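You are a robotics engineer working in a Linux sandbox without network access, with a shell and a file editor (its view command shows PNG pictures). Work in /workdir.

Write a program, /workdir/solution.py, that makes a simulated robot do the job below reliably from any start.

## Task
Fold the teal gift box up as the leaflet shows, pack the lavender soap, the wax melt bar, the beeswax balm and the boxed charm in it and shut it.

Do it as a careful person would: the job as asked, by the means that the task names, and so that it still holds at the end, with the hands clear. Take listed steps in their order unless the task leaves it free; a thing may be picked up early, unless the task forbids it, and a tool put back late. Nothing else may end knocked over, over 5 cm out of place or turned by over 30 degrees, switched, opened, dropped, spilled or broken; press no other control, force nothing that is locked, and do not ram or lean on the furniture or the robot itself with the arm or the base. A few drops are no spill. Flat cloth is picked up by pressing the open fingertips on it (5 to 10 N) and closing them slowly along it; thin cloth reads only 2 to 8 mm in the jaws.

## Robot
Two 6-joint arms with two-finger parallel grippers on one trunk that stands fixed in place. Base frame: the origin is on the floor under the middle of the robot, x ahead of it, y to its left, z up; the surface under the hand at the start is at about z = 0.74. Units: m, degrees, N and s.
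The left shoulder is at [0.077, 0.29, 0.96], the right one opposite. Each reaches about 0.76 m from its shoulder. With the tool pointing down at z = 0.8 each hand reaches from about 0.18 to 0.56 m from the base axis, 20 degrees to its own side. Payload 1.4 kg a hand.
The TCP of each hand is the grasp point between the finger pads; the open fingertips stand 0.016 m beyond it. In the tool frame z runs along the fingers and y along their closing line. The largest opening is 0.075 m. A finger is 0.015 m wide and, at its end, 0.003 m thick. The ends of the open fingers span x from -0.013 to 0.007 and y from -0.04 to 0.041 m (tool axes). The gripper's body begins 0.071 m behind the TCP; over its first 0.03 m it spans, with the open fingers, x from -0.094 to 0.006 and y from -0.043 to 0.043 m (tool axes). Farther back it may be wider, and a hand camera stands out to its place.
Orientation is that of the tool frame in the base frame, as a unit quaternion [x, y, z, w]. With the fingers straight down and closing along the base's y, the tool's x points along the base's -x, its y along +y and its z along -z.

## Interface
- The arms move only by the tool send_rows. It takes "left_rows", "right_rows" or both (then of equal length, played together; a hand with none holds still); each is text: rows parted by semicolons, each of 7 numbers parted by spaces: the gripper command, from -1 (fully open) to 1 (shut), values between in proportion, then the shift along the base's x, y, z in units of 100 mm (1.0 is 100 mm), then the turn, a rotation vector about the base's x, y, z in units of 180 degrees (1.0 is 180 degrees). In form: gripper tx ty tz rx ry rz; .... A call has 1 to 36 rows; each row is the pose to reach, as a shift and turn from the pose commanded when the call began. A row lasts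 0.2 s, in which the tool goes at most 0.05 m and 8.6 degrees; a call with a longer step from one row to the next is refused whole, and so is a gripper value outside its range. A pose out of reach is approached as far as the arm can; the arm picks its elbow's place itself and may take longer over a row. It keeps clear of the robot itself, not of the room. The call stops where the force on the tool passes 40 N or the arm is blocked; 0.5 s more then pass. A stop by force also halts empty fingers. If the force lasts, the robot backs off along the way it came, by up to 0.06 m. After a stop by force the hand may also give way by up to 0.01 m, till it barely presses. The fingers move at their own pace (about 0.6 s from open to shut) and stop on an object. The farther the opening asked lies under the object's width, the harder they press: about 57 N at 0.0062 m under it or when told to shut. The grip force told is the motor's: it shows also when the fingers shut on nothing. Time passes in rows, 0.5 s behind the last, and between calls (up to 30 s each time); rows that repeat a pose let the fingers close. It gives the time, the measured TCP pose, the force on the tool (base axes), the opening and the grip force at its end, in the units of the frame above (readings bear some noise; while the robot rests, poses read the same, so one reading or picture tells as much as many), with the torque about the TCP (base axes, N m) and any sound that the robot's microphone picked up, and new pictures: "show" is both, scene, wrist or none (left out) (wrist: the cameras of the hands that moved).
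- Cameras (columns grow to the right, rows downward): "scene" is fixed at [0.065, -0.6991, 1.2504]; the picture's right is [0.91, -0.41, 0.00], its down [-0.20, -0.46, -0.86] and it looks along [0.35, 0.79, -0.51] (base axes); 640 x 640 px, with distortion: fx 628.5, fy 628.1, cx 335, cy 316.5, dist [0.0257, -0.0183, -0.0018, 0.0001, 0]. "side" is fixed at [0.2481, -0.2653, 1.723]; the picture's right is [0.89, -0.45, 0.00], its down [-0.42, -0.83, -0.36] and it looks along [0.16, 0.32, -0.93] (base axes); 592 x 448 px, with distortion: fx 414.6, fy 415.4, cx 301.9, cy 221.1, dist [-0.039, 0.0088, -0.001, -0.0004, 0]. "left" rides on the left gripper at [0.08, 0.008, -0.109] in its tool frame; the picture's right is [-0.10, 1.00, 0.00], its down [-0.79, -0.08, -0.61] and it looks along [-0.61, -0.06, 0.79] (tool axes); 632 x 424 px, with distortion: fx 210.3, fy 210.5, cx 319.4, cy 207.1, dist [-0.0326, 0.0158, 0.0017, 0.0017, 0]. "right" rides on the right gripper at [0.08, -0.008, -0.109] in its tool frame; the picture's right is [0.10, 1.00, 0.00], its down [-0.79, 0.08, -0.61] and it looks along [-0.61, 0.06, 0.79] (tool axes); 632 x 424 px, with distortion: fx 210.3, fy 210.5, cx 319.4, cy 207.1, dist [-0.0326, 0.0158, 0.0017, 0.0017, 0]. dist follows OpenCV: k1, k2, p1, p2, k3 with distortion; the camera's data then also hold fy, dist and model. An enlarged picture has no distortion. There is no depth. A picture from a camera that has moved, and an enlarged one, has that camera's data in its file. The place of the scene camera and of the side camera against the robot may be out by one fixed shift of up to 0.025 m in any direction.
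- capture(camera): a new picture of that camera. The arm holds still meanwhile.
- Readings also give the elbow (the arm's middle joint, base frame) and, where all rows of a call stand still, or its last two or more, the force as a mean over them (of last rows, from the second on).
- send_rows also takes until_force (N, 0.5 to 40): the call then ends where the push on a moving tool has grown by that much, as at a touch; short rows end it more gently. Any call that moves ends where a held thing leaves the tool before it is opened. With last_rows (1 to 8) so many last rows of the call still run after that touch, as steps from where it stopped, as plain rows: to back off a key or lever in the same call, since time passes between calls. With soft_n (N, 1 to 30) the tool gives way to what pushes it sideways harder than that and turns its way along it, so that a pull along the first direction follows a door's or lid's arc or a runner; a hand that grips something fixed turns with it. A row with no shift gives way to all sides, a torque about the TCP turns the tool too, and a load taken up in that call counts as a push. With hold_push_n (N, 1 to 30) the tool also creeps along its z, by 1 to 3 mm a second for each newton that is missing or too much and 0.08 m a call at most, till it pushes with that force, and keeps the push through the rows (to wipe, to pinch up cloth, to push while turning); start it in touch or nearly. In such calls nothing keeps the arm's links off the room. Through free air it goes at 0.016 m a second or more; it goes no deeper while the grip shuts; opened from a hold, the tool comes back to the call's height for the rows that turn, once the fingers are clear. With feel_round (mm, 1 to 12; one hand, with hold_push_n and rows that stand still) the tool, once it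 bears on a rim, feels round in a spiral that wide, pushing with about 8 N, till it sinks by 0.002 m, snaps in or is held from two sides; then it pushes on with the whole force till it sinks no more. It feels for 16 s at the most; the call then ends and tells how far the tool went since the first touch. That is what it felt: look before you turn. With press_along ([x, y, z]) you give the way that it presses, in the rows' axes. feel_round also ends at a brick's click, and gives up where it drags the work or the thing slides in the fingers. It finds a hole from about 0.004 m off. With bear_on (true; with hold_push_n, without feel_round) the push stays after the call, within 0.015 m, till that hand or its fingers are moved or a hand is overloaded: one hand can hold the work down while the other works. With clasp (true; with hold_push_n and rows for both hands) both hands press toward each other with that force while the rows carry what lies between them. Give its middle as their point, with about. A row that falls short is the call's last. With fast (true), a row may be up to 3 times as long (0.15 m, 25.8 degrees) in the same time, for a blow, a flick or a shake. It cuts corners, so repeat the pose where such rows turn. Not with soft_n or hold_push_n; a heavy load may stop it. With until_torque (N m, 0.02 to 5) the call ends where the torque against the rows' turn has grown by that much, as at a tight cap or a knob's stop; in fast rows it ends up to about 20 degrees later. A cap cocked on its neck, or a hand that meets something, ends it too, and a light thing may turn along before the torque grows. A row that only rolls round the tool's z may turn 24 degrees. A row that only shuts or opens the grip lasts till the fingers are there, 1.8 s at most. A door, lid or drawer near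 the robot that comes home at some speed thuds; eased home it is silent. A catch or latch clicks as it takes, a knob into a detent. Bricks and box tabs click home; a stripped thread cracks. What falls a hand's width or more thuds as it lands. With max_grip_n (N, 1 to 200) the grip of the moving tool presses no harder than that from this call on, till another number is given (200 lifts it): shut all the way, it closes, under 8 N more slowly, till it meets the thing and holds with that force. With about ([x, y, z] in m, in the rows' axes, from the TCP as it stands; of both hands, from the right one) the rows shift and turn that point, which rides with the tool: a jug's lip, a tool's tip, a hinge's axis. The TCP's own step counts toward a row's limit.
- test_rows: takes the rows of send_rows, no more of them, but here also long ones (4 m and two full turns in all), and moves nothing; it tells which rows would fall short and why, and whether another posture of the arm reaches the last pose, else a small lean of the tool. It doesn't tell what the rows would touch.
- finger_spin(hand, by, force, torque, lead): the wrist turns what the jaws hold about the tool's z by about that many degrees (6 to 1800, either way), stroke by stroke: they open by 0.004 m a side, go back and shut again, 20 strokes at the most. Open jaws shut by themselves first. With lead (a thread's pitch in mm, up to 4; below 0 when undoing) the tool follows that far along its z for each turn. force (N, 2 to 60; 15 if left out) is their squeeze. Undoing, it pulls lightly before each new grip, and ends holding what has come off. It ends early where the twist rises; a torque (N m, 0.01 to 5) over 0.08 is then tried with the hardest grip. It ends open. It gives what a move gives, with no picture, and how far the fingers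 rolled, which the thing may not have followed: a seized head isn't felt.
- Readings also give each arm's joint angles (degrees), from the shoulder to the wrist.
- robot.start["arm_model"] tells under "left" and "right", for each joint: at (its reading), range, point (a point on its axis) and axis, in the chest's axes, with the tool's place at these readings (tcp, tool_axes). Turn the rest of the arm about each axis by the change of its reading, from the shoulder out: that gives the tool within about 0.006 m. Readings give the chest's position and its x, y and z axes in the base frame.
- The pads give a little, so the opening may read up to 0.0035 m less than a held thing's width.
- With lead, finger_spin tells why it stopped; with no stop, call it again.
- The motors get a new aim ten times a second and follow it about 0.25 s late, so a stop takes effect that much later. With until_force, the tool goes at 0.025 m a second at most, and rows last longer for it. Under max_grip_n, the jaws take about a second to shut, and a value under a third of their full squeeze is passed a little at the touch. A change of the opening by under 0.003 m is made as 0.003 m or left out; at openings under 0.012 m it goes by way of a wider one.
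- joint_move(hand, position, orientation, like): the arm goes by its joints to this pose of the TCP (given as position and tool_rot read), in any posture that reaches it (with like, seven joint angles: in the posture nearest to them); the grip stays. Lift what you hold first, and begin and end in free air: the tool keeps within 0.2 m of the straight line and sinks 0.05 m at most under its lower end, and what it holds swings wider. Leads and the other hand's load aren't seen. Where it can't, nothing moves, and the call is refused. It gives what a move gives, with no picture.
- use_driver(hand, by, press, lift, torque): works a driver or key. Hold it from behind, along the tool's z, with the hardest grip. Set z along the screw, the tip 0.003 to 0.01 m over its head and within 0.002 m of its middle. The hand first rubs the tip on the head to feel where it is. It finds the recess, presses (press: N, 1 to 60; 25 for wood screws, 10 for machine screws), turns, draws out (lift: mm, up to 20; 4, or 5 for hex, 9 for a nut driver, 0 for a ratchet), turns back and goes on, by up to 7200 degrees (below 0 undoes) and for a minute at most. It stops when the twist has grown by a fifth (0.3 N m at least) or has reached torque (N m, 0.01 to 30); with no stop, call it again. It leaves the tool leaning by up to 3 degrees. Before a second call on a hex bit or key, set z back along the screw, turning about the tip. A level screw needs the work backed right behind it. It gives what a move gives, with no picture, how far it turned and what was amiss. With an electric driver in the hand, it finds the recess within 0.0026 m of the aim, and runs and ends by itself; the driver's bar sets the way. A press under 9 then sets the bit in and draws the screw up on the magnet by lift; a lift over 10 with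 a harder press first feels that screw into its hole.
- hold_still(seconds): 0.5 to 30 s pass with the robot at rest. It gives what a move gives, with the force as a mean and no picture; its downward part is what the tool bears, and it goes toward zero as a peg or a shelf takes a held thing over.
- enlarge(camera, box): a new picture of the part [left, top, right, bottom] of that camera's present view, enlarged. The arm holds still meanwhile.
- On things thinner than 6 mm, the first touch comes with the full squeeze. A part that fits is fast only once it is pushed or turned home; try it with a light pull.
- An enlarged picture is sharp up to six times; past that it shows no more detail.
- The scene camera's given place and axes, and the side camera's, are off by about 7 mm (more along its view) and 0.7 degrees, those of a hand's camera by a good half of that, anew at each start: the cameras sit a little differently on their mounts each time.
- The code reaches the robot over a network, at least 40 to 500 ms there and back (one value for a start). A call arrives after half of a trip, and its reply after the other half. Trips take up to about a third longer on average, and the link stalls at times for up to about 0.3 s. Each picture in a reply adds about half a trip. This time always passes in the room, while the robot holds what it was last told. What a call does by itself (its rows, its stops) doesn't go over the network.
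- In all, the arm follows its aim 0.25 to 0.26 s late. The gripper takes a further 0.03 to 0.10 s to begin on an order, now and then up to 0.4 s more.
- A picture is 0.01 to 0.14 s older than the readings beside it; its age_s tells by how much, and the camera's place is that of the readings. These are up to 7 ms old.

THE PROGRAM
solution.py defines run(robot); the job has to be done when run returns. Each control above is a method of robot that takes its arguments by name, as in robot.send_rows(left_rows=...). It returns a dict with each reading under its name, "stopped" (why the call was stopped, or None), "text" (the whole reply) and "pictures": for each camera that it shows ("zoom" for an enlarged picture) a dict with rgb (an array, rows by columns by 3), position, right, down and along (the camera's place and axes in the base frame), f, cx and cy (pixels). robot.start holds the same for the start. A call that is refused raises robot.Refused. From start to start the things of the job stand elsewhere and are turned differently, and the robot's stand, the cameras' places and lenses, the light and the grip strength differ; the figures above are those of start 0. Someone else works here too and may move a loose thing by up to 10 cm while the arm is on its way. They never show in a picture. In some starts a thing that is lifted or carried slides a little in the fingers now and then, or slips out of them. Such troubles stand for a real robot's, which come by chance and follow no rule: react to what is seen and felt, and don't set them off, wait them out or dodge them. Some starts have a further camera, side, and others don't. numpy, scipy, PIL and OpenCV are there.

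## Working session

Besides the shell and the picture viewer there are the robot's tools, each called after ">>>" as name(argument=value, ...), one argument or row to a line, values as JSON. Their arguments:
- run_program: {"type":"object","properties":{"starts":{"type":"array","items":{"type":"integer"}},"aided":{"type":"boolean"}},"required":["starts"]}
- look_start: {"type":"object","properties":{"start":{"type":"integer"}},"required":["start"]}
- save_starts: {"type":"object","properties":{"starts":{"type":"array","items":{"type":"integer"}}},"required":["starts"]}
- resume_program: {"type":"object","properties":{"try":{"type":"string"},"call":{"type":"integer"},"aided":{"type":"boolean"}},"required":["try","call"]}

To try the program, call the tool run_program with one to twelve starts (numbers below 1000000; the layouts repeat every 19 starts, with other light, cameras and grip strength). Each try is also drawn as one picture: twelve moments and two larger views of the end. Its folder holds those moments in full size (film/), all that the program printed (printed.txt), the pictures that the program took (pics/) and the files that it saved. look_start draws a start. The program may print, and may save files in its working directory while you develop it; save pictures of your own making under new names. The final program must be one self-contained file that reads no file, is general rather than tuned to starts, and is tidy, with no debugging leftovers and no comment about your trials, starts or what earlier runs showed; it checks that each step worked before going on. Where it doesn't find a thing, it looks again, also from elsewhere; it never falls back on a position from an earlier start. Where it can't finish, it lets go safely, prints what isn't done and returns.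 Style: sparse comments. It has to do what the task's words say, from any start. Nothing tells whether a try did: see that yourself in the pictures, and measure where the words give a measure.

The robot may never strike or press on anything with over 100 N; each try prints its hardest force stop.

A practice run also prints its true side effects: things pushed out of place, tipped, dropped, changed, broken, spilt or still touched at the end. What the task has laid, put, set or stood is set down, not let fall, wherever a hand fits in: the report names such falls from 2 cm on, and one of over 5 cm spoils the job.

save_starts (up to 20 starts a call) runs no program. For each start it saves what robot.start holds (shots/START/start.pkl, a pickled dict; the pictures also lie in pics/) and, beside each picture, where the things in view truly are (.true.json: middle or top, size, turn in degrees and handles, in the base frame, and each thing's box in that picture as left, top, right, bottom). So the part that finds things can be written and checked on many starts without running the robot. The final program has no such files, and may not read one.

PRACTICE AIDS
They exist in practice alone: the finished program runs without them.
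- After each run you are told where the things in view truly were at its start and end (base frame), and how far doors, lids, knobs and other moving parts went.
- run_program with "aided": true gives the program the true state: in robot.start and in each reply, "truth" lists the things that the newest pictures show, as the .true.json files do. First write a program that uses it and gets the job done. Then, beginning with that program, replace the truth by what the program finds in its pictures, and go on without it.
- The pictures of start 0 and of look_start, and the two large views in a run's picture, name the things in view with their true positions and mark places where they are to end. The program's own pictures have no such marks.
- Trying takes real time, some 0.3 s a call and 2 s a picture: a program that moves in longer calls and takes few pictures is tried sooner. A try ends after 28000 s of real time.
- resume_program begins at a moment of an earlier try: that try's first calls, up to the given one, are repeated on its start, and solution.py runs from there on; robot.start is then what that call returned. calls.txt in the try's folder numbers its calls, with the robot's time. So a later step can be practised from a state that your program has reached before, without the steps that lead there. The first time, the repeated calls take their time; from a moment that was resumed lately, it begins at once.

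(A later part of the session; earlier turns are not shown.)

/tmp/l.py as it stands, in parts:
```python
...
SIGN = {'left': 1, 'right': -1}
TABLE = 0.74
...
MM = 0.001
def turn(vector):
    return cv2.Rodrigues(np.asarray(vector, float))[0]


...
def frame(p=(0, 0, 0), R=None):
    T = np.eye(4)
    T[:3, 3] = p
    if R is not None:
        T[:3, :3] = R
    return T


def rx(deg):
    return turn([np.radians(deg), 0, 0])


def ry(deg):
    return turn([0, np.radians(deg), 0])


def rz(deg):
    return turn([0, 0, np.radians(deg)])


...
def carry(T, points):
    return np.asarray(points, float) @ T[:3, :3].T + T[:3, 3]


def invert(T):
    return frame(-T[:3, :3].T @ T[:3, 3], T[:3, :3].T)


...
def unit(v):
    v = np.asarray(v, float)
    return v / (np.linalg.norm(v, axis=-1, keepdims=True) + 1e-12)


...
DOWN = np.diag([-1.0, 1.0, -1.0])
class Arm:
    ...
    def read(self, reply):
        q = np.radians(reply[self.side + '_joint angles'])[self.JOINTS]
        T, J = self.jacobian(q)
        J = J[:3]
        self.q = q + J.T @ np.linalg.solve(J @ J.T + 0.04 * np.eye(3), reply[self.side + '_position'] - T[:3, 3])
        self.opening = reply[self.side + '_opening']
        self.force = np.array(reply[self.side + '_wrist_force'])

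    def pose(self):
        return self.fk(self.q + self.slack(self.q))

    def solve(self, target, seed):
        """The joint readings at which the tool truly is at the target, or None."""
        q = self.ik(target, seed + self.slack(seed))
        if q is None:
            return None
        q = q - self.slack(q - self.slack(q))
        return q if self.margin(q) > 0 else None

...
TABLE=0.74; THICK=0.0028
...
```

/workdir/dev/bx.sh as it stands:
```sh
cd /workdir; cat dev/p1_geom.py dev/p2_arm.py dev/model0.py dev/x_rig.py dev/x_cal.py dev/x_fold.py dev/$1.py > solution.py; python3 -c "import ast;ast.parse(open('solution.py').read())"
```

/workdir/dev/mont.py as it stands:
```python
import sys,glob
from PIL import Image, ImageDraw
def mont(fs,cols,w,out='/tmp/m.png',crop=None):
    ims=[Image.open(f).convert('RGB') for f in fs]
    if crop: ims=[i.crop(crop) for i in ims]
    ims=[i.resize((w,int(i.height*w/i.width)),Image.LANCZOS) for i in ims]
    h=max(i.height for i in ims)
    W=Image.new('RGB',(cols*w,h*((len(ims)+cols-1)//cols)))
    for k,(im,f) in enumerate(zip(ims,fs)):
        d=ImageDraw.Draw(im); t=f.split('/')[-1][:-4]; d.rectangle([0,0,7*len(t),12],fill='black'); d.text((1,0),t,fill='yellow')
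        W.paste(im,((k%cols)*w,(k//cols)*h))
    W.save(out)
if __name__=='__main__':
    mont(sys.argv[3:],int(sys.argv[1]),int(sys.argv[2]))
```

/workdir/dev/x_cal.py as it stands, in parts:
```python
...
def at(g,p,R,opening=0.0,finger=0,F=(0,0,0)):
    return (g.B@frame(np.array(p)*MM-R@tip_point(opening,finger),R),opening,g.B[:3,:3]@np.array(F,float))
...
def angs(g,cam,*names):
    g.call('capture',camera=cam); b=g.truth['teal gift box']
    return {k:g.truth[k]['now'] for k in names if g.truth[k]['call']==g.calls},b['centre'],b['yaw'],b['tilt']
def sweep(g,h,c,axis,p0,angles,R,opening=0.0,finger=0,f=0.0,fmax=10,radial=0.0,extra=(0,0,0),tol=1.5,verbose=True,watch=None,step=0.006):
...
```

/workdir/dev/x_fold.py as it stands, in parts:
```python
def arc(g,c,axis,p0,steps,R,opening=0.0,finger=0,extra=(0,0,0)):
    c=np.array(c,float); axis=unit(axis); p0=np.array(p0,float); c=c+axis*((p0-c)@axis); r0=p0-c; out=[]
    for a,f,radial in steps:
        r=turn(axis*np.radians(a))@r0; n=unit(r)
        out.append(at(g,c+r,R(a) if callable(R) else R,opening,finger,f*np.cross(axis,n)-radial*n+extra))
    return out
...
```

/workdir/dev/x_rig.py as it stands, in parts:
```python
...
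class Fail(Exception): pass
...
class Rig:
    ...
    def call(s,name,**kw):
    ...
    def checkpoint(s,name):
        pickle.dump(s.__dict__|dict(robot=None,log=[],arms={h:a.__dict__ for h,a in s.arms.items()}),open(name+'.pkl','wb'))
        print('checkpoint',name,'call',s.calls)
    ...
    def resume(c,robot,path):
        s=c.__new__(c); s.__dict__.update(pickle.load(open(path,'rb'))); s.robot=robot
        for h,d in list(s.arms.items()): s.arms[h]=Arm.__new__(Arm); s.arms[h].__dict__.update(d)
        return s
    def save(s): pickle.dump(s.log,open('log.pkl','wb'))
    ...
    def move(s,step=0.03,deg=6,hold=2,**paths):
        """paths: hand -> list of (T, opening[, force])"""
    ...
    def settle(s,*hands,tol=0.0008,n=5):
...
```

View /tmp/m.png

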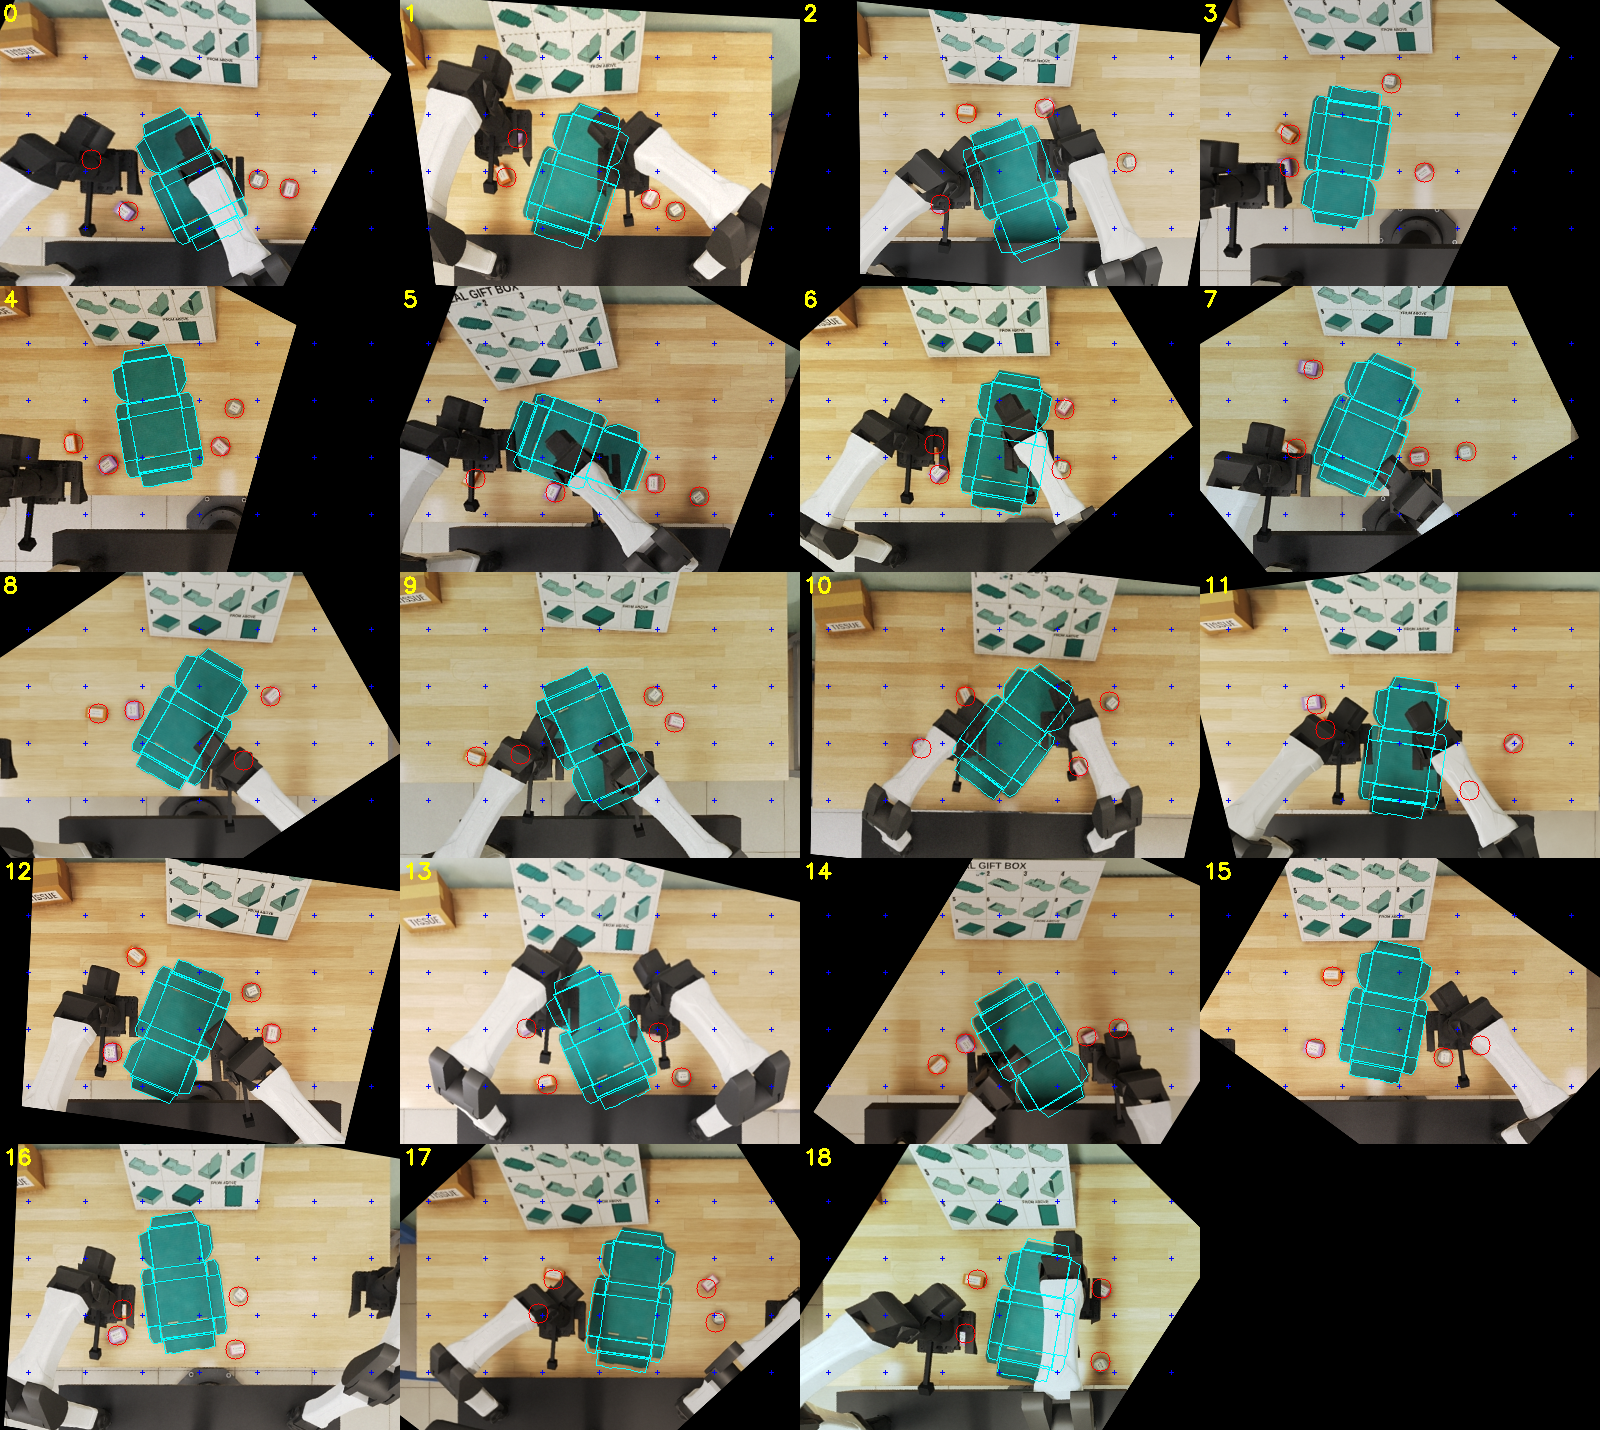

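```bash
cd /workdir; cat > dev/e9.py <<'EOF'

def lean(d,amount): # tip leads along d
    d=np.array(d,float); d[2]=0; return turn(np.cross([0,0,-1],unit(d))*np.radians(amount))
def ear(g,h,e):
    s=SIGN[h]; name=f"{h} {'back' if e>0 else 'front'} ear"; a=np.radians(85)
    up=np.array([0,s*np.cos(a),np.sin(a)]); c=np.array([e*73.2,s*91.5,1.4])+15*up; axis=-e*s*up
    p0=c+[e*42,0,0]; start=c+turn(axis*np.radians(-30))@(p0-c)
    R=lambda a:lean(np.cross(axis,turn(axis*np.radians(a))@(p0-c)),12)@ry(-(12 if e<0 else 22))@DOWN
    g.move(hold=0,**{h:[at(g,start+[0,0,45],R(0)),at(g,start,R(0))]})
    sweep(g,h,c,axis,p0,[-30,-10,5,20,35,50,70,90,110,125,138],R,f=2,fmax=8,step=0.02,watch=[name,h+' side'])
    g.call('hold_still',seconds=4); print(angs(g,h,name,h+' side'))
    w=arc(g,c,axis,p0,[(a,0,0) for a in (120,100,80,60)],R); p=c+turn(axis*np.radians(60))@(p0-c)
    g.move(step=0.02,hold=0,**{h:w+[at(g,p+[0,0,45],R(60))]}); print('free',angs(g,h,name,h+' side'))
def run(robot):
    g=Rig.resume(robot,'/workdir/runs/022_start6/sides.pkl')
    try:
        ear(g,'left',-1); g.checkpoint('ear1'); ear(g,'left',1);  g.checkpoint('ear2')
    finally: g.save()
EOF
sh dev/bx.sh e9
```

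```text
(no output)
```

>>> resume_program(
  try="022_start6",
  call=53,
  aided=true,
)

```text
start 6: the program ran to its end; ended at 140 s after 58 calls; force stops 0; side effects: gw box is still touched; picture: runs/023_start6/film.png
truly, at the start (base frame, m): teal gift box middle [0.386, -0.015, 0.741], turned -100.0 degrees; lavender soap middle [0.34, 0.211, 0.749], turned -44.0 degrees; teal gift box inside top [0.388, -0.015, 0.743], turned -100.0 degrees; wax melt bar middle [0.445, 0.23, 0.748], turned -3.0 degrees; beeswax balm middle [0.358, -0.214, 0.749], turned -13.0 degrees; boxed charm middle [0.567, -0.224, 0.748], turned -34.0 degrees; teal gift box right front ear middle [0.267, -0.11, 0.741], turned to -0.0 degrees (shut 90.0, open 0.0); teal gift box left front ear middle [0.305, 0.115, 0.741], turned to -0.0 degrees (shut 90.0, open 0.0); teal gift box right side middle [0.367, -0.127, 0.741], turned to 0.0 degrees (shut 90.0, open 0.0); teal gift box left side middle [0.406, 0.098, 0.741], turned to 0.0 degrees (shut 90.0, open 0.0); teal gift box front wall middle [0.288, 0.002, 0.741], turned to -0.0 degrees (shut 90.0, open 0.0); teal gift box wall top middle [0.263, 0.006, 0.741], turned to -0.0 degrees (shut 90.0, open 0.0); teal gift box inner wall middle [0.238, 0.011, 0.741], turned to -0.0 degrees (shut 90.0, open 0.0); teal gift box right back ear middle [0.464, -0.144, 0.741], turned to 0.0 degrees (shut 90.0, open 0.0); teal gift box left back ear middle [0.503, 0.081, 0.741], turned to 0.0 degrees (shut 90.0, open 0.0); teal gift box back wall middle [0.484, -0.032, 0.741], turned to -0.0 degrees (shut 90.0, open 0.0)
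truly, at the end (base frame, m): teal gift box middle [0.388, -0.016, 0.741], turned -100.0 degrees; lavender soap middle [0.34, 0.211, 0.749], turned -44.0 degrees; teal gift box inside top [0.39, -0.016, 0.743], turned -100.0 degrees; wax melt bar middle [0.445, 0.23, 0.748], turned -3.0 degrees; beeswax balm middle [0.358, -0.214, 0.749], turned -13.0 degrees; boxed charm middle [0.567, -0.224, 0.748], turned -34.0 degrees; teal gift box left back ear middle [0.474, 0.043, 0.77], turned to 88.8 degrees (shut 90.0, open 0.0); teal gift box right side middle [0.372, -0.111, 0.764], turned to 77.3 degrees (shut 90.0, open 0.0); teal gift box back wall middle [0.486, -0.033, 0.741], turned to 0.0 degrees (shut 90.0, open 0.0); teal gift box front wall middle [0.291, 0.001, 0.742], turned to 0.0 degrees (shut 90.0, open 0.0); teal gift box left side middle [0.405, 0.08, 0.763], turned to 74.6 degrees (shut 90.0, open 0.0); teal gift box right front ear middle [0.272, -0.094, 0.763], turned to -0.9 degrees (shut 90.0, open 0.0); teal gift box right back ear middle [0.469, -0.128, 0.763], turned to -0.9 degrees (shut 90.0, open 0.0); teal gift box wall top middle [0.265, 0.006, 0.742], turned to -0.2 degrees (shut 90.0, open 0.0); teal gift box left lid wing middle [0.6, 0.053, 0.742], turned to 0.0 degrees (shut 90.0, open 0.0); teal gift box lid middle [0.579, -0.049, 0.741], turned to -0.0 degrees (shut 90.0, open 0.0)
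truly, parts that move: teal gift box right front ear turns from 90 (shut) to 0 (open) degrees: -0 at the start, -0.9 to -0 on the way, -0.9 at the end; teal gift box left front ear turns from 90 (shut) to 0 (open) degrees: -0 at the start, -7.5 to 17.4 on the way, 5.5 at the end; teal gift box right side turns from 90 (shut) to 0 (open) degrees: 0 at the start, 0 to 134.6 on the way, 77.3 at the end; teal gift box left side turns from 90 (shut) to 0 (open) degrees: 0 at the start, 0 to 138 on the way, 74.6 at the end; teal gift box front wall turns from 90 (shut) to 0 (open) degrees: -0 at the start, -8.2 to -0 on the way, 0 at the end; teal gift box wall top turns from 90 (shut) to 0 (open) degrees: -0 at the start, -0.2 to 2.3 on the way, -0.2 at the end; teal gift box inner wall turns from 90 (shut) to 0 (open) degrees: -0 at the start, -0 to 4 on the way, 0.6 at the end; teal gift box right back ear turns from 90 (shut) to 0 (open) degrees: 0 at the start, -0.9 to 0 on the way, -0.9 at the end
138 is 14.3 r 34.4 f 8.0 [-106.5   84.5   18.8] [-17.1  10.4   9.2] ({'left front ear': 16.2, 'left side': 119.9}, [0.388, -0.016, 0.744], -100.0, 2)
77   cmd 138 is 14.6 r 34.4 f 8.0 [-106.5   84.3   18.8] [-17.    9.7   9.5] ({'left front ear': 16.0, 'left side': 120.1}, [0.388, -0.016, 0.744], -100.0, 2)
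79   cmd 138 is 14.8 r 34.3 f 8.0 [-106.4   84.2   18.7] [-16.7  10.2   8.4] ({'left front ear': 15.8, 'left side': 120.3}, [0.388, -0.016, 0.744], -100.0, 2)
81   cmd 138 is 15.0 r 34.3 f 8.0 [-106.3   84.1   18.7] [-16.    9.9   8.6] ({'left front ear': 15.6, 'left side': 120.6}, [0.388, -0.016, 0.744], -100.0, 2)
({'left front ear': 13.8, 'left side': 122.2}, [0.388, -0.016, 0.744], -100.0, 2)
free ({'left front ear': 5.5, 'left side': 80.7}, [0.388, -0.016, 0.741], -100.0, 0)
checkpoint ear1 call 86
88   cmd -10 is 3.0 r 49.4 f 2 [122.5  90.7  22.2] [-2.3  2.1  0. ] ({'left back ear': 6.1, 'left side': 84.5}, [0.388, -0.016, 0.741], -100.0, 0)
90   cmd 5 is 6.0 r 48.7 f 0.9 [121.6  88.1  21.3] [-4.3  3.4  0.7] ({'left back ear': 9.9, 'left side': 85.3}, [0.388, -0.016, 0.741], -100.0, 0)
92   cmd 20 is 17.9 r 49.2 f 0.9 [120.  78.  21.] [-3.7  4.   0.1] ({'left back ear': 16.8, 'left side': 93.6}, [0.388, -0.016, 0.741], -100.0, 0)
94   cmd 35 is 26.8 r 49.2 f 1.0 [117.1  70.9  20.3] [-3.5  3.   0. ] ({'left back ear': 34.5, 'left side': 93.4}, [0.388, -0.016, 0.741], -100.0, 0)
96   cmd 50 is 45.3 r 45.9 f 1.7 [105.5  60.4  20.8] [-5.3  3.7  0.2] ({'left back ear': 66.7, 'left side': 92.4}, [0.388, -0.016, 0.741], -100.0, 0)
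98   cmd 70 is 67.8 r 41.8 f 2.1 [89.  54.4 21.9] [-3.6  3.6  1. ] ({'left back ear': 98.7, 'left side': 92.2}, [0.388, -0.016, 0.741], -100.0, 0)
100   cmd 90 is 103.3 r 44.4 f 2.2 [63.  49.9 22.3] [ 3.3 -1.1  0.3] ({'left back ear': 127.7, 'left side': 89.1}, [0.388, -0.016, 0.741], -100.0, 0)
102   cmd 110 is 123.7 r 41.9 f 1.3 [49.9 57.5 13. ] [ 5.3 -3.1 -0.4] ({'left back ear': 140.9, 'left side': 79.6}, [0.388, -0.016, 0.741], -100.0, 0)
104   cmd 125 is 128.6 r 43.6 f 0.4 [46.  58.5 14.5] [ 4.7 -2.7 -0.9] ({'left back ear': 142.5, 'left side': 77.7}, [0.388, -0.016, 0.741], -100.0, 0)
106   cmd 138 is 139.8 r 41.6 f 0.2 [41.4 65.6 13.7] [ 5.2 -2.4 -1.5] ({'left back ear': 151.0, 'left side': 76.0}, [0.388, -0.016, 0.741], -100.0, 0)
({'left back ear': 151.1, 'left side': 75.6}, [0.388, -0.016, 0.741], -100.0, 0)
free ({'left back ear': 88.8, 'left side': 74.6}, [0.388, -0.016, 0.741], -100.0, 0)
checkpoint ear2 call 111
```

```bash
cd /workdir; head -14 runs/023_start6/printed.txt; python3 dev/mont.py 3 520 $(ls runs/023_start6/pics/*left.png | sed -n '1p;3p;5p;8p;17p;22p')
```

```text
55   cmd -10 is -6.9 r 41.1 f 2 [-114.    97.8   16.5] [ 2.4  0.8 -1.1] ({'left front ear': 4.1, 'left side': 88.5}, [0.387, -0.015, 0.741], -100.0, 0)
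57   cmd 5 is 3.2 r 41.6 f 1.6 [-114.7   90.5   16.3] [ 3.   0.3 -1.2] ({'left front ear': 14.6, 'left side': 94.4}, [0.387, -0.015, 0.741], -100.0, 0)
59   cmd 20 is 5.0 r 40.4 f 1.8 [-113.4   89.2   15.4] [2.6 3.  0.1] ({'left front ear': 17.4, 'left side': 96.4}, [0.387, -0.015, 0.741], -100.0, 0)
61   cmd 35 is 7.4 r 39.2 f 3.2 [-112.1   87.6   15.1] [-3.4  8.9  3.6] ({'left front ear': 17.3, 'left side': 99.3}, [0.387, -0.015, 0.742], -100.0, 0)
63   cmd 50 is 9.6 r 38.3 f 5.5 [-111.    86.3   15.1] [-3.5 16.1  7. ] ({'left front ear': 17.3, 'left side': 103.6}, [0.387, -0.015, 0.742], -100.0, 1)
65   cmd 70 is 13.1 r 36.1 f 8.0 [-108.4   84.5   15.4] [-8.5 18.   7.8] ({'left front ear': 17.4, 'left side': 110.2}, [0.387, -0.015, 0.743], -100.0, 1)
67   cmd 90 is 15.8 r 35.4 f 8.0 [-107.3   83.1   15.8] [-14.   13.9   9.6] ({'left front ear': 17.4, 'left side': 114.6}, [0.387, -0.015, 0.744], -100.0, 2)
69   cmd 110 is 16.3 r 34.9 f 8.0 [-106.7   83.    16.6] [-18.3  12.5   9.4] ({'left front ear': 17.2, 'left side': 117.7}, [0.387, -0.015, 0.744], -100.0, 2)
71   cmd 125 is 14.4 r 33.9 f 8.0 [-106.    84.5   17.7] [-18.7  10.5   9.4] ({'left front ear': 16.7, 'left side': 119.1}, [0.387, -0.015, 0.744], -100.0, 2)
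73   cmd 138 is 14.3 r 33.9 f 8.0 [-106.    84.6   18.8] [-18.6  10.4   9.8] ({'left front ear': 16.4, 'left side': 119.6}, [0.387, -0.016, 0.744], -100.0, 2)
75   cmd 138 is 14.3 r 34.4 f 8.0 [-106.5   84.5   18.8] [-17.1  10.4   9.2] ({'left front ear': 16.2, 'left side': 119.9}, [0.388, -0.016, 0.744], -100.0, 2)
77   cmd 138 is 14.6 r 34.4 f 8.0 [-106.5   84.3   18.8] [-17.    9.7   9.5] ({'left front ear': 16.0, 'left side': 120.1}, [0.388, -0.016, 0.744], -100.0, 2)
79   cmd 138 is 14.8 r 34.3 f 8.0 [-106.4   84.2   18.7] [-16.7  10.2   8.4] ({'left front ear': 15.8, 'left side': 120.3}, [0.388, -0.016, 0.744], -100.0, 2)
81   cmd 138 is 15.0 r 34.3 f 8.0 [-106.3   84.1   18.7] [-16.    9.9   8.6] ({'left front ear': 15.6, 'left side': 120.6}, [0.388, -0.016, 0.744], -100.0, 2)
```

View /tmp/m.png

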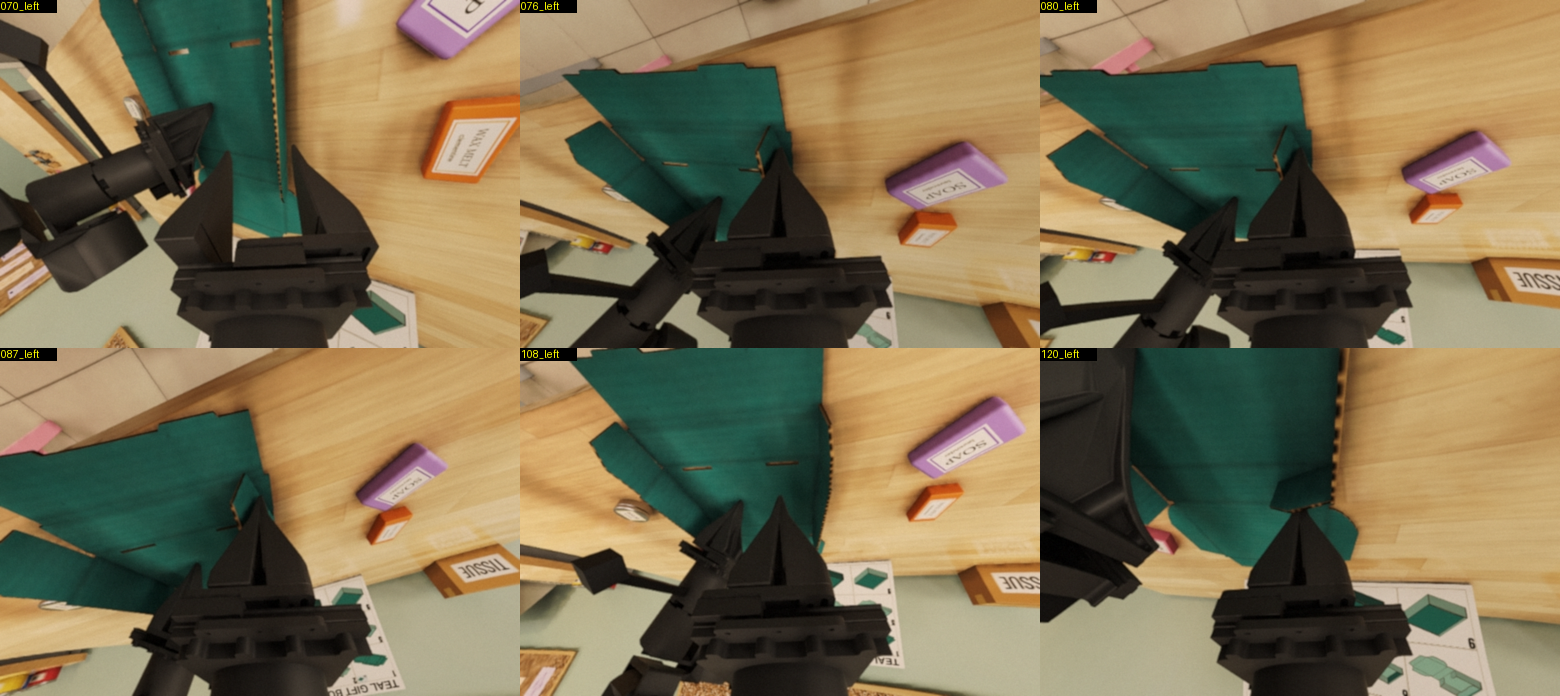

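```bash
cd /workdir; cat > dev/x_fold.py <<'EOF'

Z=np.array([0,0,1.0])
def tipp(g,R,opening,finger):
    d=(R.T@-Z); d=unit([d[0],0,max(d[2],0.2)])
    return np.array([0.0005+0.003*np.clip(d[0]/0.14,-1,1),finger*(opening/2+0.0005),0.0135])+0.0025*d
def at(g,p,R,opening=0.0,finger=0,F=(0,0,0)):
    return (g.B@frame(np.array(p)*MM-R@tipp(g,R,opening,finger),R),opening,g.B[:3,:3]@np.array(F,float))
def tip_now(g,h,finger):
    a=g.arms[h]; T=invert(g.B)@a.pose(); return (carry(T,tipp(g,T[:3,:3],a.opening,finger))*1000).round(1)
def arc(g,c,axis,p0,steps,R,opening=0.0,finger=0,extra=(0,0,0)):
    c=np.array(c,float); axis=unit(axis); p0=np.array(p0,float); c=c+axis*((p0-c)@axis); r0=p0-c; out=[]
    for a,f,radial in steps:
        r=turn(axis*np.radians(a))@r0; n=unit(r)
        out.append(at(g,c+r,R(a) if callable(R) else R,opening(a) if callable(opening) else opening,finger,f*np.cross(axis,n)-radial*n+extra))
    return out
def other(h): return 'left' if h=='right' else 'right'
def refresh(g):
    b=g.truth['teal gift box']; g.B=frame([*b['centre'][:2],TABLE],rz(b['yaw']+90))
def hand(n,sg,t,p):
    z=-np.sin(np.radians(t))*n-np.cos(np.radians(t))*Z; y=sg*(np.cos(np.radians(t))*n-np.sin(np.radians(t))*Z)
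    return np.stack([np.cross(y,z),y,z],1)@ry(-p)
SEED=np.radians([20,50,60,50,90,20])
def margin(g,h,poses):
    arm=g.arms[h]; q=SEED.copy(); m=99
    for w in poses:
        q=arm.solve(w[0],q)
        if q is None: return -1
        m=min(m,arm.margin(q))
    return m
def roll_for(g,h,n):
    x=g.B[:3,:3]@hand(n,1,0,0)[:,0]; return 1 if x@[-1,0.5*SIGN[h],0]>0 else -1
def pitch_for(g,h,make,low=5):
    for p in range(low,51,5):
        if margin(g,h,make(p))>6: return p
    raise Fail('no pitch')
def pin(g,o,p,n,force=28,t=25,also=None):
    n=np.array(n,float); sg=roll_for(g,o,n); pt=pitch_for(g,o,lambda k:[at(g,[*p,z],hand(n,sg,t,k)) for z in (3,70)]); R=hand(n,sg,t,pt)
    g.move(hold=0,**{o:[at(g,[*p,70],R),at(g,[*p,12],R)]}|(also or {}))
    g.move(step=0.008,hold=0,**{o:[at(g,[*p,3],R),at(g,[*p,3],R,F=(0,0,-force))]}); g.pinned=R; print(g.calls,'pin',o,pt,tip_now(g,o,0))
def unpin(g,o,z=70):
    p=tip_now(g,o,0); g.move(step=0.02,hold=0,**{o:[at(g,[*p[:2],3],g.pinned),at(g,[*p[:2],z],g.pinned)]})
def pry(g,h,c,n,L,name,top=28,N=16,T=8,low=5):
    c=np.array([*c,1.4]); n=np.array(n,float); sg=roll_for(g,h,n); op=0.05; axis=np.cross(n,Z); flat=c*[1,1,0]
    pt=pitch_for(g,h,lambda k:[at(g,flat+n*r+Z*z,hand(n,sg,t,k),op,sg) for r,z,t in((L+10,0,12),(L+10,60,12),(L,0,30),(-25,30,30),(0,45,30))],low)
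    P=lambda r,z,F=(0,0,0),t=12:at(g,flat+n*r+Z*z,hand(n,sg,t,pt),op,sg,F)
    g.move(hold=0,**{h:[P(L+11,60),P(L+9,10)]}); g.settle(h,n=2)
    g.move(step=0.005,hold=0,**{h:[P(L+5,0),P(L+5,0,-2*Z),P(L,0,-3*n-2*Z),P(L,0,-N*n-2*Z)]})
    p0=tip_now(g,h,sg); print(g.calls,'edge',pt,p0)
    k=top/28; f=T/8
    g.move(step=0.02,hold=0,**{h:arc(g,p0-n*L,axis,p0,[(a*k,b*f,r*N/16) for a,b,r in[(2,2,16),(5,4,16),(9,6,16),(14,7.5,16),(19,8,15),(24,8,14),(28,8,13)]],hand(n,sg,12,pt),op,sg)})
    p=tip_now(g,h,sg); print(g.calls,'lifted',p)
    g.move(step=0.015,hold=0,**{h:[P((p-c)@n+5,p[2]-2),P(L+12,p[2]*0.6),P(L+12,6,t=30)]}); print('free',angs(g,h,name))
    return c,n,sg,pt,axis
def side(g,h,c,n,L,name,top,**kw):
    c,n,sg,pt,axis=pry(g,h,c,n,L,name,**kw); a0=g.truth[name]['now']; op=0.05; r=L-7; R=hand(n,sg,30,pt)
    if a0<2: raise Fail('flat')
    a=np.radians(a0); edge=c+L*(n*np.cos(a)+Z*np.sin(a)); p0=c+r*n-2*Z
    g.move(step=0.02,hold=0,**{h:[at(g,edge+5*n+Z*(max(1,edge[2]-10)-edge[2]),R,op,sg),at(g,edge-6*n+Z*(max(1,edge[2]-10)-edge[2]),R,op,sg,-3*n)]+arc(g,c,axis,p0,[(a,5*39/r,3) for a in np.arange(a0+5,101,10)],R,op,sg)}); print(tip_now(g,h,sg))
    sweep(g,h,c,axis,p0,[100,(100+top)/2,top],R,op,sg,f=5*39/r,fmax=12,radial=1,step=0.02)
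    g.call('hold_still',seconds=4); print(angs(g,h,name))
    g.move(step=0.02,hold=0,**{h:arc(g,c,axis,p0,[(top-20,2,0)]+[(a,0,0) for a in np.arange(top-40,59,-20)],R,op,sg)+[at(g,c+35*n+45*Z,R,op,sg),at(g,c+40*n+75*Z,R,op,sg)]}); print('free',angs(g,h,name))
    if g.truth[name]['now']<60: raise Fail('low')
def ear(g,h,s,e):
    sn='left' if s>0 else 'right'; name=f"{sn} {'back' if e>0 else 'front'} ear"; n=np.array([0,s,0.]); c=np.array([e*73.2,s*92.5,0]); axis=-e*s*Z; sg=roll_for(g,h,n)
    def tip(a): return c+turn(axis*np.radians(a))@[e*np.interp(a,[20,70],[44,36]),0,0]+Z*np.interp(a,[25,75],[13,30])
    tilt=lambda a:np.interp(a,[25,110],[33,0])
    def W(a,f,pt,up=0): return at(g,tip(a)+up*Z,hand(n,sg,tilt(a),pt),F=f*np.cross(axis,turn(axis*np.radians(a))@[e,0,0]))
    pt=pitch_for(g,h,lambda k:[W(-25,0,k,50)]+[W(a,0,k) for a in (-25,40,90,140)]+[W(60,0,k,45)])
    g.move(hold=0,**{h:[W(-25,0,pt,50),W(-25,0,pt)]})
    g.move(step=0.01,deg=4,hold=0,**{h:[W(-10,0,pt),W(5,1.5,pt),W(20,2.5,pt),W(35,2.5,pt),W(50,2.5,pt)]}); print(g.calls,pt,tip_now(g,h,0),angs(g,h,name,sn+' side'))
    if g.truth[name]['now']<30: raise Fail('jam')
    g.move(step=0.015,deg=4,hold=0,**{h:[W(a,2.5,pt) for a in (65,80,95,110)]})
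    sweep(g,h,c+30*Z,axis,c+[e*36,0,30],[110,132],hand(n,sg,0,pt),f=2.5,fmax=6,step=0.02)
    g.call('hold_still',seconds=4); print(angs(g,h,name,sn+' side'))
    g.move(step=0.02,hold=0,**{h:[W(a,0,pt) for a in (115,100,80,65)]+[W(65,0,pt,45)]}); print('free',angs(g,h,name,sn+' side'))
EOF
cat > dev/e9.py <<'EOF'

def run(robot):
    g=Rig.resume(robot,'/workdir/runs/022_start6/sides.pkl'); g.pinned=rx(25)@DOWN
    try:
        ear(g,'left',1,-1); ear(g,'left',1,1); unpin(g,'right')
        g.move(right=[at(g,[0,-120,80],rx(20)@ry(-10)@DOWN)],hold=0); pin(g,'left',(0,20),(0,1,0),20)
        ear(g,'right',-1,1); ear(g,'right',-1,-1); unpin(g,'left'); g.checkpoint('ears')
        pin(g,'left',(40,35),(0,1,0),28); g.checkpoint('pin')
        c,n,sg,pt,axis=pry(g,'right',(-76.5,-10),(-1,0,0),96.5,'front wall',top=30,N=10,T=4.5,low=15); g.checkpoint('pried')
        print(angs(g,'right','front wall','wall top','inner wall'))
    finally: g.save()
EOF
sh dev/bx.sh e9
```

```text
(no output)
```

>>> resume_program(
  try="022_start6",
  call=53,
  aided=true,
)

```text
start 6: the program crashed; ended at 152 s after 38 calls; force stops 0; side effects: gw box is still touched; picture: runs/024_start6/film.png
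truly, at the start (base frame, m): teal gift box middle [0.386, -0.015, 0.741], turned -100.0 degrees; lavender soap middle [0.34, 0.211, 0.749], turned -44.0 degrees; teal gift box inside top [0.388, -0.015, 0.743], turned -100.0 degrees; wax melt bar middle [0.445, 0.23, 0.748], turned -3.0 degrees; beeswax balm middle [0.358, -0.214, 0.749], turned -13.0 degrees; boxed charm middle [0.567, -0.224, 0.748], turned -34.0 degrees; teal gift box right front ear middle [0.267, -0.11, 0.741], turned to -0.0 degrees (shut 90.0, open 0.0); teal gift box left front ear middle [0.305, 0.115, 0.741], turned to -0.0 degrees (shut 90.0, open 0.0); teal gift box right side middle [0.367, -0.127, 0.741], turned to 0.0 degrees (shut 90.0, open 0.0); teal gift box left side middle [0.406, 0.098, 0.741], turned to 0.0 degrees (shut 90.0, open 0.0); teal gift box front wall middle [0.288, 0.002, 0.741], turned to -0.0 degrees (shut 90.0, open 0.0); teal gift box wall top middle [0.263, 0.006, 0.741], turned to -0.0 degrees (shut 90.0, open 0.0); teal gift box inner wall middle [0.238, 0.011, 0.741], turned to -0.0 degrees (shut 90.0, open 0.0); teal gift box right back ear middle [0.464, -0.144, 0.741], turned to 0.0 degrees (shut 90.0, open 0.0); teal gift box left back ear middle [0.503, 0.081, 0.741], turned to 0.0 degrees (shut 90.0, open 0.0); teal gift box back wall middle [0.484, -0.032, 0.741], turned to -0.0 degrees (shut 90.0, open 0.0)
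truly, at the end (base frame, m): teal gift box middle [0.388, -0.016, 0.741], turned -100.0 degrees; lavender soap middle [0.34, 0.211, 0.749], turned -44.0 degrees; teal gift box inside top [0.39, -0.017, 0.743], turned -100.0 degrees; wax melt bar middle [0.445, 0.23, 0.748], turned -3.0 degrees; beeswax balm middle [0.358, -0.214, 0.749], turned -13.0 degrees; boxed charm middle [0.567, -0.224, 0.748], turned -34.0 degrees; teal gift box right front ear middle [0.27, -0.096, 0.763], turned to -0.9 degrees (shut 90.0, open 0.0); teal gift box left side middle [0.406, 0.081, 0.763], turned to 70.4 degrees (shut 90.0, open 0.0); teal gift box left back ear middle [0.473, 0.045, 0.771], turned to 91.8 degrees (shut 90.0, open 0.0); teal gift box back wall middle [0.486, -0.034, 0.741], turned to 0.0 degrees (shut 90.0, open 0.0); teal gift box front wall middle [0.291, 0.001, 0.741], turned to -0.0 degrees (shut 90.0, open 0.0); teal gift box right side middle [0.371, -0.114, 0.763], turned to 71.0 degrees (shut 90.0, open 0.0); teal gift box left front ear middle [0.305, 0.093, 0.765], turned to 12.4 degrees (shut 90.0, open 0.0); teal gift box right back ear middle [0.446, -0.103, 0.771], turned to 92.4 degrees (shut 90.0, open 0.0); teal gift box wall top middle [0.265, 0.006, 0.742], turned to 0.0 degrees (shut 90.0, open 0.0); teal gift box inner wall middle [0.24, 0.011, 0.742], turned to 0.1 degrees (shut 90.0, open 0.0)
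truly, parts that move: teal gift box right front ear turns from 90 (shut) to 0 (open) degrees: -0 at the start, -0.9 to -0 on the way, -0.9 at the end; teal gift box left front ear turns from 90 (shut) to 0 (open) degrees: -0 at the start, -0.9 to 30.5 on the way, 12.4 at the end; teal gift box right side turns from 90 (shut) to 0 (open) degrees: 0 at the start, 0 to 79 on the way, 71 at the end; teal gift box left side turns from 90 (shut) to 0 (open) degrees: 0 at the start, 0 to 94.7 on the way, 70.4 at the end; teal gift box front wall turns from 90 (shut) to 0 (open) degrees: -0 at the start, -0.1 to -0 on the way, -0 at the end; teal gift box wall top turns from 90 (shut) to 0 (open) degrees: -0 at the start, -0 to 0.1 on the way, 0 at the end; teal gift box inner wall turns from 90 (shut) to 0 (open) degrees: -0 at the start, -0 to 0.1 on the way, 0.1 at the end; teal gift box right back ear turns from 90 (shut) to 0 (open) degrees: 0 at the start, -0.9 to 158.9 on the way, 92.4 at the end
55 5 [-116.9   84.2   13.5] ({'left front ear': 30.5, 'left side': 93.9}, [0.387, -0.015, 0.741], -100.0, 0)
58   cmd 132 is -16.4 r 23.4 f 2.5 [-95.6  99.1  28.6] [-11.4   3.6   3.5] 
59   cmd 132 is -7.6 r 24.2 f 6.0 [-97.2  95.7  29.4] [-10.2  10.    2.1] 
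60   cmd 132 is -6.7 r 24.0 f 6.0 [-97.   95.3  29.4] [-10.3  11.4   1.7] 
61   cmd 132 is -6.5 r 24.0 f 6.0 [-97.   95.2  29.5] [-8.4 10.7  2.6] 
62   cmd 132 is -6.0 r 23.9 f 6.0 [-97.   95.   29.2] [-8.6 10.6  3.1] 
({'left front ear': 25.8, 'left side': 94.7}, [0.388, -0.016, 0.742], -100.0, 0)
free ({'left front ear': 12.4, 'left side': 80.1}, [0.389, -0.016, 0.741], -100.0, 0)
68 5 [90.4 54.  16.6] ({'left back ear': 88.3, 'left side': 85.1}, [0.389, -0.016, 0.741], -100.0, 0)
71   cmd 132 is 154.2 r 43.9 f 2.5 [33.7 73.4 23.5] [ 4.7 -2.7 -0.9] 
({'left back ear': 157.3, 'left side': 73.3}, [0.389, -0.016, 0.741], -100.0, 0)
free ({'left back ear': 91.8, 'left side': 70.4}, [0.389, -0.016, 0.741], -100.0, 0)
79 pin left 5 [-0.7 23.6  4.4]
81 5 [ 88.4 -55.2  18.5] ({'right back ear': 81.5, 'right side': 78.6}, [0.388, -0.016, 0.741], -100.0, 0)
84   cmd 132 is 157.9 r 42.0 f 2.5 [ 34.3 -76.7  24.9] [ 2.5  3.2 -0.4] 
({'right back ear': 158.8, 'right side': 71.1}, [0.388, -0.016, 0.741], -100.0, 0)
free ({'right back ear': 92.5, 'right side': 71.0}, [0.388, -0.016, 0.741], -100.0, 0)
! 89 None ["right hand out of reach, approached as far as the arm can: row 9 (row 9: the arm would meet the robot's body; short by 0.025 m and 0.0 degrees)"]
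! 90 None ["right hand out of reach, approached as far as the arm can: row 1 (row 1: the arm would meet the robot's body; short by 0.006 m and 1.0 degrees)"]
90 5 [-114.9 -111.4   32.9] ({'right front ear': -0.9, 'right side': 71.0}, [0.388, -0.016, 0.741], -100.0, 0)
Traceback (most recent call last):
  File "solution.py", line 500, in run
    ear(g,'right',-1,1); ear(g,'right',-1,-1); unpin(g,'left'); g.checkpoint('ears')
                         ~~~^^^^^^^^^^^^^^^^^
  File "solution.py", line 489, in ear
    if g.truth[name]['now']<30: raise Fail('jam')
                                ^^^^^^^^^^^^^^^^^
<run_path>.Fail: jam
```

```bash
cd /workdir; python3 - <<'EOF'
s=open('dev/x_fold.py').read()
a=s.index("def ear(")
s=s[:a]+'''def ear(g,h,s,e):
    sn='left' if s>0 else 'right'; name=f"{sn} {'back' if e>0 else 'front'} ear"; n=np.array([0,s,0.]); c=np.array([e*73.2,s*92.5,0]); axis=-e*s*Z; sg=roll_for(g,h,n)
    def tip(a): return c+turn(axis*np.radians(a))@[e*np.interp(a,[20,70],[44 if e>0 else 49,36]),0,0]+Z*np.interp(a,[25,75],[13,28])
    if e>0: R=lambda a,pt:hand(n,sg,np.interp(a,[25,110],[33,0]),pt)
    else:
        m=np.array([-1.,0,0]); sg=roll_for(g,h,m); R=lambda a,pt:hand(m,sg,pt+5,np.interp(a,[25,110],[38,0]))
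    def W(a,f,pt,up=0): return at(g,tip(a)+up*Z,R(a,pt),F=f*np.cross(axis,turn(axis*np.radians(a))@[e,0,0]))
    pt=pitch_for(g,h,lambda k:[W(-28,0,k,50)]+[W(a,0,k) for a in (-28,40,90,140)]+[W(60,0,k,45)])
    g.move(hold=0,**{h:[W(-28,0,pt,50),W(-28,0,pt)]})
    g.move(step=0.01,deg=4,hold=0,**{h:[W(-10,0,pt),W(5,1.5,pt),W(20,2.5,pt),W(35,2.5,pt),W(50,2.5,pt)]}); print(g.calls,pt,tip_now(g,h,0),angs(g,h,name,sn+' side'))
    if g.truth[name]['now']<40: raise Fail('jam')
    g.move(step=0.015,deg=4,hold=0,**{h:[W(a,2.5,pt) for a in (65,80,95)]})
    sweep(g,h,c+28*Z,axis,c+[e*36,0,28],[95,118],R(120,pt),f=2,fmax=6,step=0.02)
    g.call('hold_still',seconds=4); print(angs(g,h,name,sn+' side'))
    g.move(step=0.02,hold=0,**{h:[W(a,0,pt) for a in (100,80,55)]+[W(55,0,pt,45)]}); print('free',angs(g,h,name,sn+' side'))
'''
open('dev/x_fold.py','w').write(s)
s=open('dev/e9.py').read()
s=s.replace("ear(g,'left',1,-1); ear(g,'left',1,1)","ear(g,'left',1,1); ear(g,'left',1,-1)")
open('dev/e9.py','w').write(s)
EOF
sh dev/bx.sh e9
```

```text
(no output)
```

>>> resume_program(
  try="022_start6",
  call=53,
  aided=true,
)

```text
start 6: the program crashed; ended at 108 s after 10 calls; force stops 1, the hardest at 40 N; side effects: gw box is still touched; picture: runs/025_start6/film.png
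truly, at the start (base frame, m): teal gift box middle [0.386, -0.015, 0.741], turned -100.0 degrees; lavender soap middle [0.34, 0.211, 0.749], turned -44.0 degrees; teal gift box inside top [0.388, -0.015, 0.743], turned -100.0 degrees; wax melt bar middle [0.445, 0.23, 0.748], turned -3.0 degrees; beeswax balm middle [0.358, -0.214, 0.749], turned -13.0 degrees; boxed charm middle [0.567, -0.224, 0.748], turned -34.0 degrees; teal gift box right front ear middle [0.267, -0.11, 0.741], turned to -0.0 degrees (shut 90.0, open 0.0); teal gift box left front ear middle [0.305, 0.115, 0.741], turned to -0.0 degrees (shut 90.0, open 0.0); teal gift box right side middle [0.367, -0.127, 0.741], turned to 0.0 degrees (shut 90.0, open 0.0); teal gift box left side middle [0.406, 0.098, 0.741], turned to 0.0 degrees (shut 90.0, open 0.0); teal gift box front wall middle [0.288, 0.002, 0.741], turned to -0.0 degrees (shut 90.0, open 0.0); teal gift box wall top middle [0.263, 0.006, 0.741], turned to -0.0 degrees (shut 90.0, open 0.0); teal gift box inner wall middle [0.238, 0.011, 0.741], turned to -0.0 degrees (shut 90.0, open 0.0); teal gift box right back ear middle [0.464, -0.144, 0.741], turned to 0.0 degrees (shut 90.0, open 0.0); teal gift box left back ear middle [0.503, 0.081, 0.741], turned to 0.0 degrees (shut 90.0, open 0.0); teal gift box back wall middle [0.484, -0.032, 0.741], turned to -0.0 degrees (shut 90.0, open 0.0)
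truly, at the end (base frame, m): teal gift box middle [0.387, -0.015, 0.742], turned -100.0 degrees; lavender soap middle [0.34, 0.211, 0.749], turned -44.0 degrees; teal gift box inside top [0.388, -0.015, 0.743], turned -100.0 degrees; wax melt bar middle [0.445, 0.23, 0.748], turned -3.0 degrees; beeswax balm middle [0.358, -0.214, 0.749], turned -13.0 degrees; boxed charm middle [0.567, -0.224, 0.748], turned -34.0 degrees; teal gift box left front ear middle [0.302, 0.095, 0.764], turned to 1.3 degrees (shut 90.0, open 0.0); teal gift box right side middle [0.37, -0.11, 0.764], turned to 77.3 degrees (shut 90.0, open 0.0); teal gift box front wall middle [0.289, 0.002, 0.742], turned to 0.3 degrees (shut 90.0, open 0.0); teal gift box back wall middle [0.485, -0.032, 0.741], turned to -0.0 degrees (shut 90.0, open 0.0); teal gift box left side middle [0.403, 0.079, 0.764], turned to 81.4 degrees (shut 90.0, open 0.0); teal gift box left back ear middle [0.473, 0.041, 0.767], turned to 85.9 degrees (shut 90.0, open 0.0); teal gift box wall top middle [0.263, 0.006, 0.742], turned to -0.0 degrees (shut 90.0, open 0.0); teal gift box inner wall middle [0.238, 0.011, 0.742], turned to -0.0 degrees (shut 90.0, open 0.0); teal gift box right front ear middle [0.27, -0.093, 0.763], turned to -0.9 degrees (shut 90.0, open 0.0); teal gift box right back ear middle [0.468, -0.127, 0.763], turned to -0.9 degrees (shut 90.0, open 0.0)
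truly, parts that move: teal gift box right front ear turns from 90 (shut) to 0 (open) degrees: -0 at the start, -0.9 to -0 on the way, -0.9 at the end; teal gift box left front ear turns from 90 (shut) to 0 (open) degrees: -0 at the start, -0.9 to 1.3 on the way, 1.3 at the end; teal gift box right side turns from 90 (shut) to 0 (open) degrees: 0 at the start, 0 to 77.3 on the way, 77.3 at the end; teal gift box left side turns from 90 (shut) to 0 (open) degrees: 0 at the start, 0 to 83.6 on the way, 81.4 at the end; teal gift box front wall turns from 90 (shut) to 0 (open) degrees: -0 at the start, -0 to 0.3 on the way, 0.3 at the end; teal gift box wall top turns from 90 (shut) to 0 (open) degrees: -0 at the start, -0 to -0 on the way, -0 at the end; teal gift box inner wall turns from 90 (shut) to 0 (open) degrees: -0 at the start, -0 to -0 on the way, -0 at the end; teal gift box right back ear turns from 90 (shut) to 0 (open) degrees: 0 at the start, -0.9 to 0 on the way, -0.9 at the end
55 5 [90.1 55.9 13.9] ({'left back ear': 87.7, 'left side': 83.6}, [0.387, -0.015, 0.741], -100.0, 0)
58   cmd 118 is 137.0 r 40.8 f 2 [43.4 64.7 20.7] [ 6.3 -2.8 -0.5] 
({'left back ear': 148.2, 'left side': 75.8}, [0.387, -0.015, 0.741], -100.0, 0)
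free ({'left back ear': 85.9, 'left side': 73.6}, [0.387, -0.015, 0.741], -100.0, 0)
! 63 stopped in row 18 (right hand): the force on the tool passed its limit at 40 N (the readings are from after the stop); the commanded pose is now the measured one ['stops so far: 1, the hardest at 40 N', 'stopped in row 18 (right hand): the force on the tool passed its limit at 40 N (the readings are from after the stop); the commanded pose is now the measured one']
Traceback (most recent call last):
  File "solution.py", line 500, in run
    ear(g,'left',1,1); ear(g,'left',1,-1); unpin(g,'right')
                       ~~~^^^^^^^^^^^^^^^
  File "solution.py", line 489, in ear
    g.move(hold=0,**{h:[W(-28,0,pt,50),W(-28,0,pt)]})
    ~~~~~~^^^^^^^^^^^^^^^^^^^^^^^^^^^^^^^^^^^^^^^^^^^
  File "solution.py", line 317, in move
    s.send(orders,grips)
    ~~~~~~^^^^^^^^^^^^^^
  File "solution.py", line 296, in send
    if r['stopped']: raise Fail(r['stopped'])
                     ^^^^^^^^^^^^^^^^^^^^^^^^
<run_path>.Fail: stopped in row 18 (right hand): the force on the tool passed its limit at 40 N (the readings are from after the stop); the commanded pose is now the measured one
```

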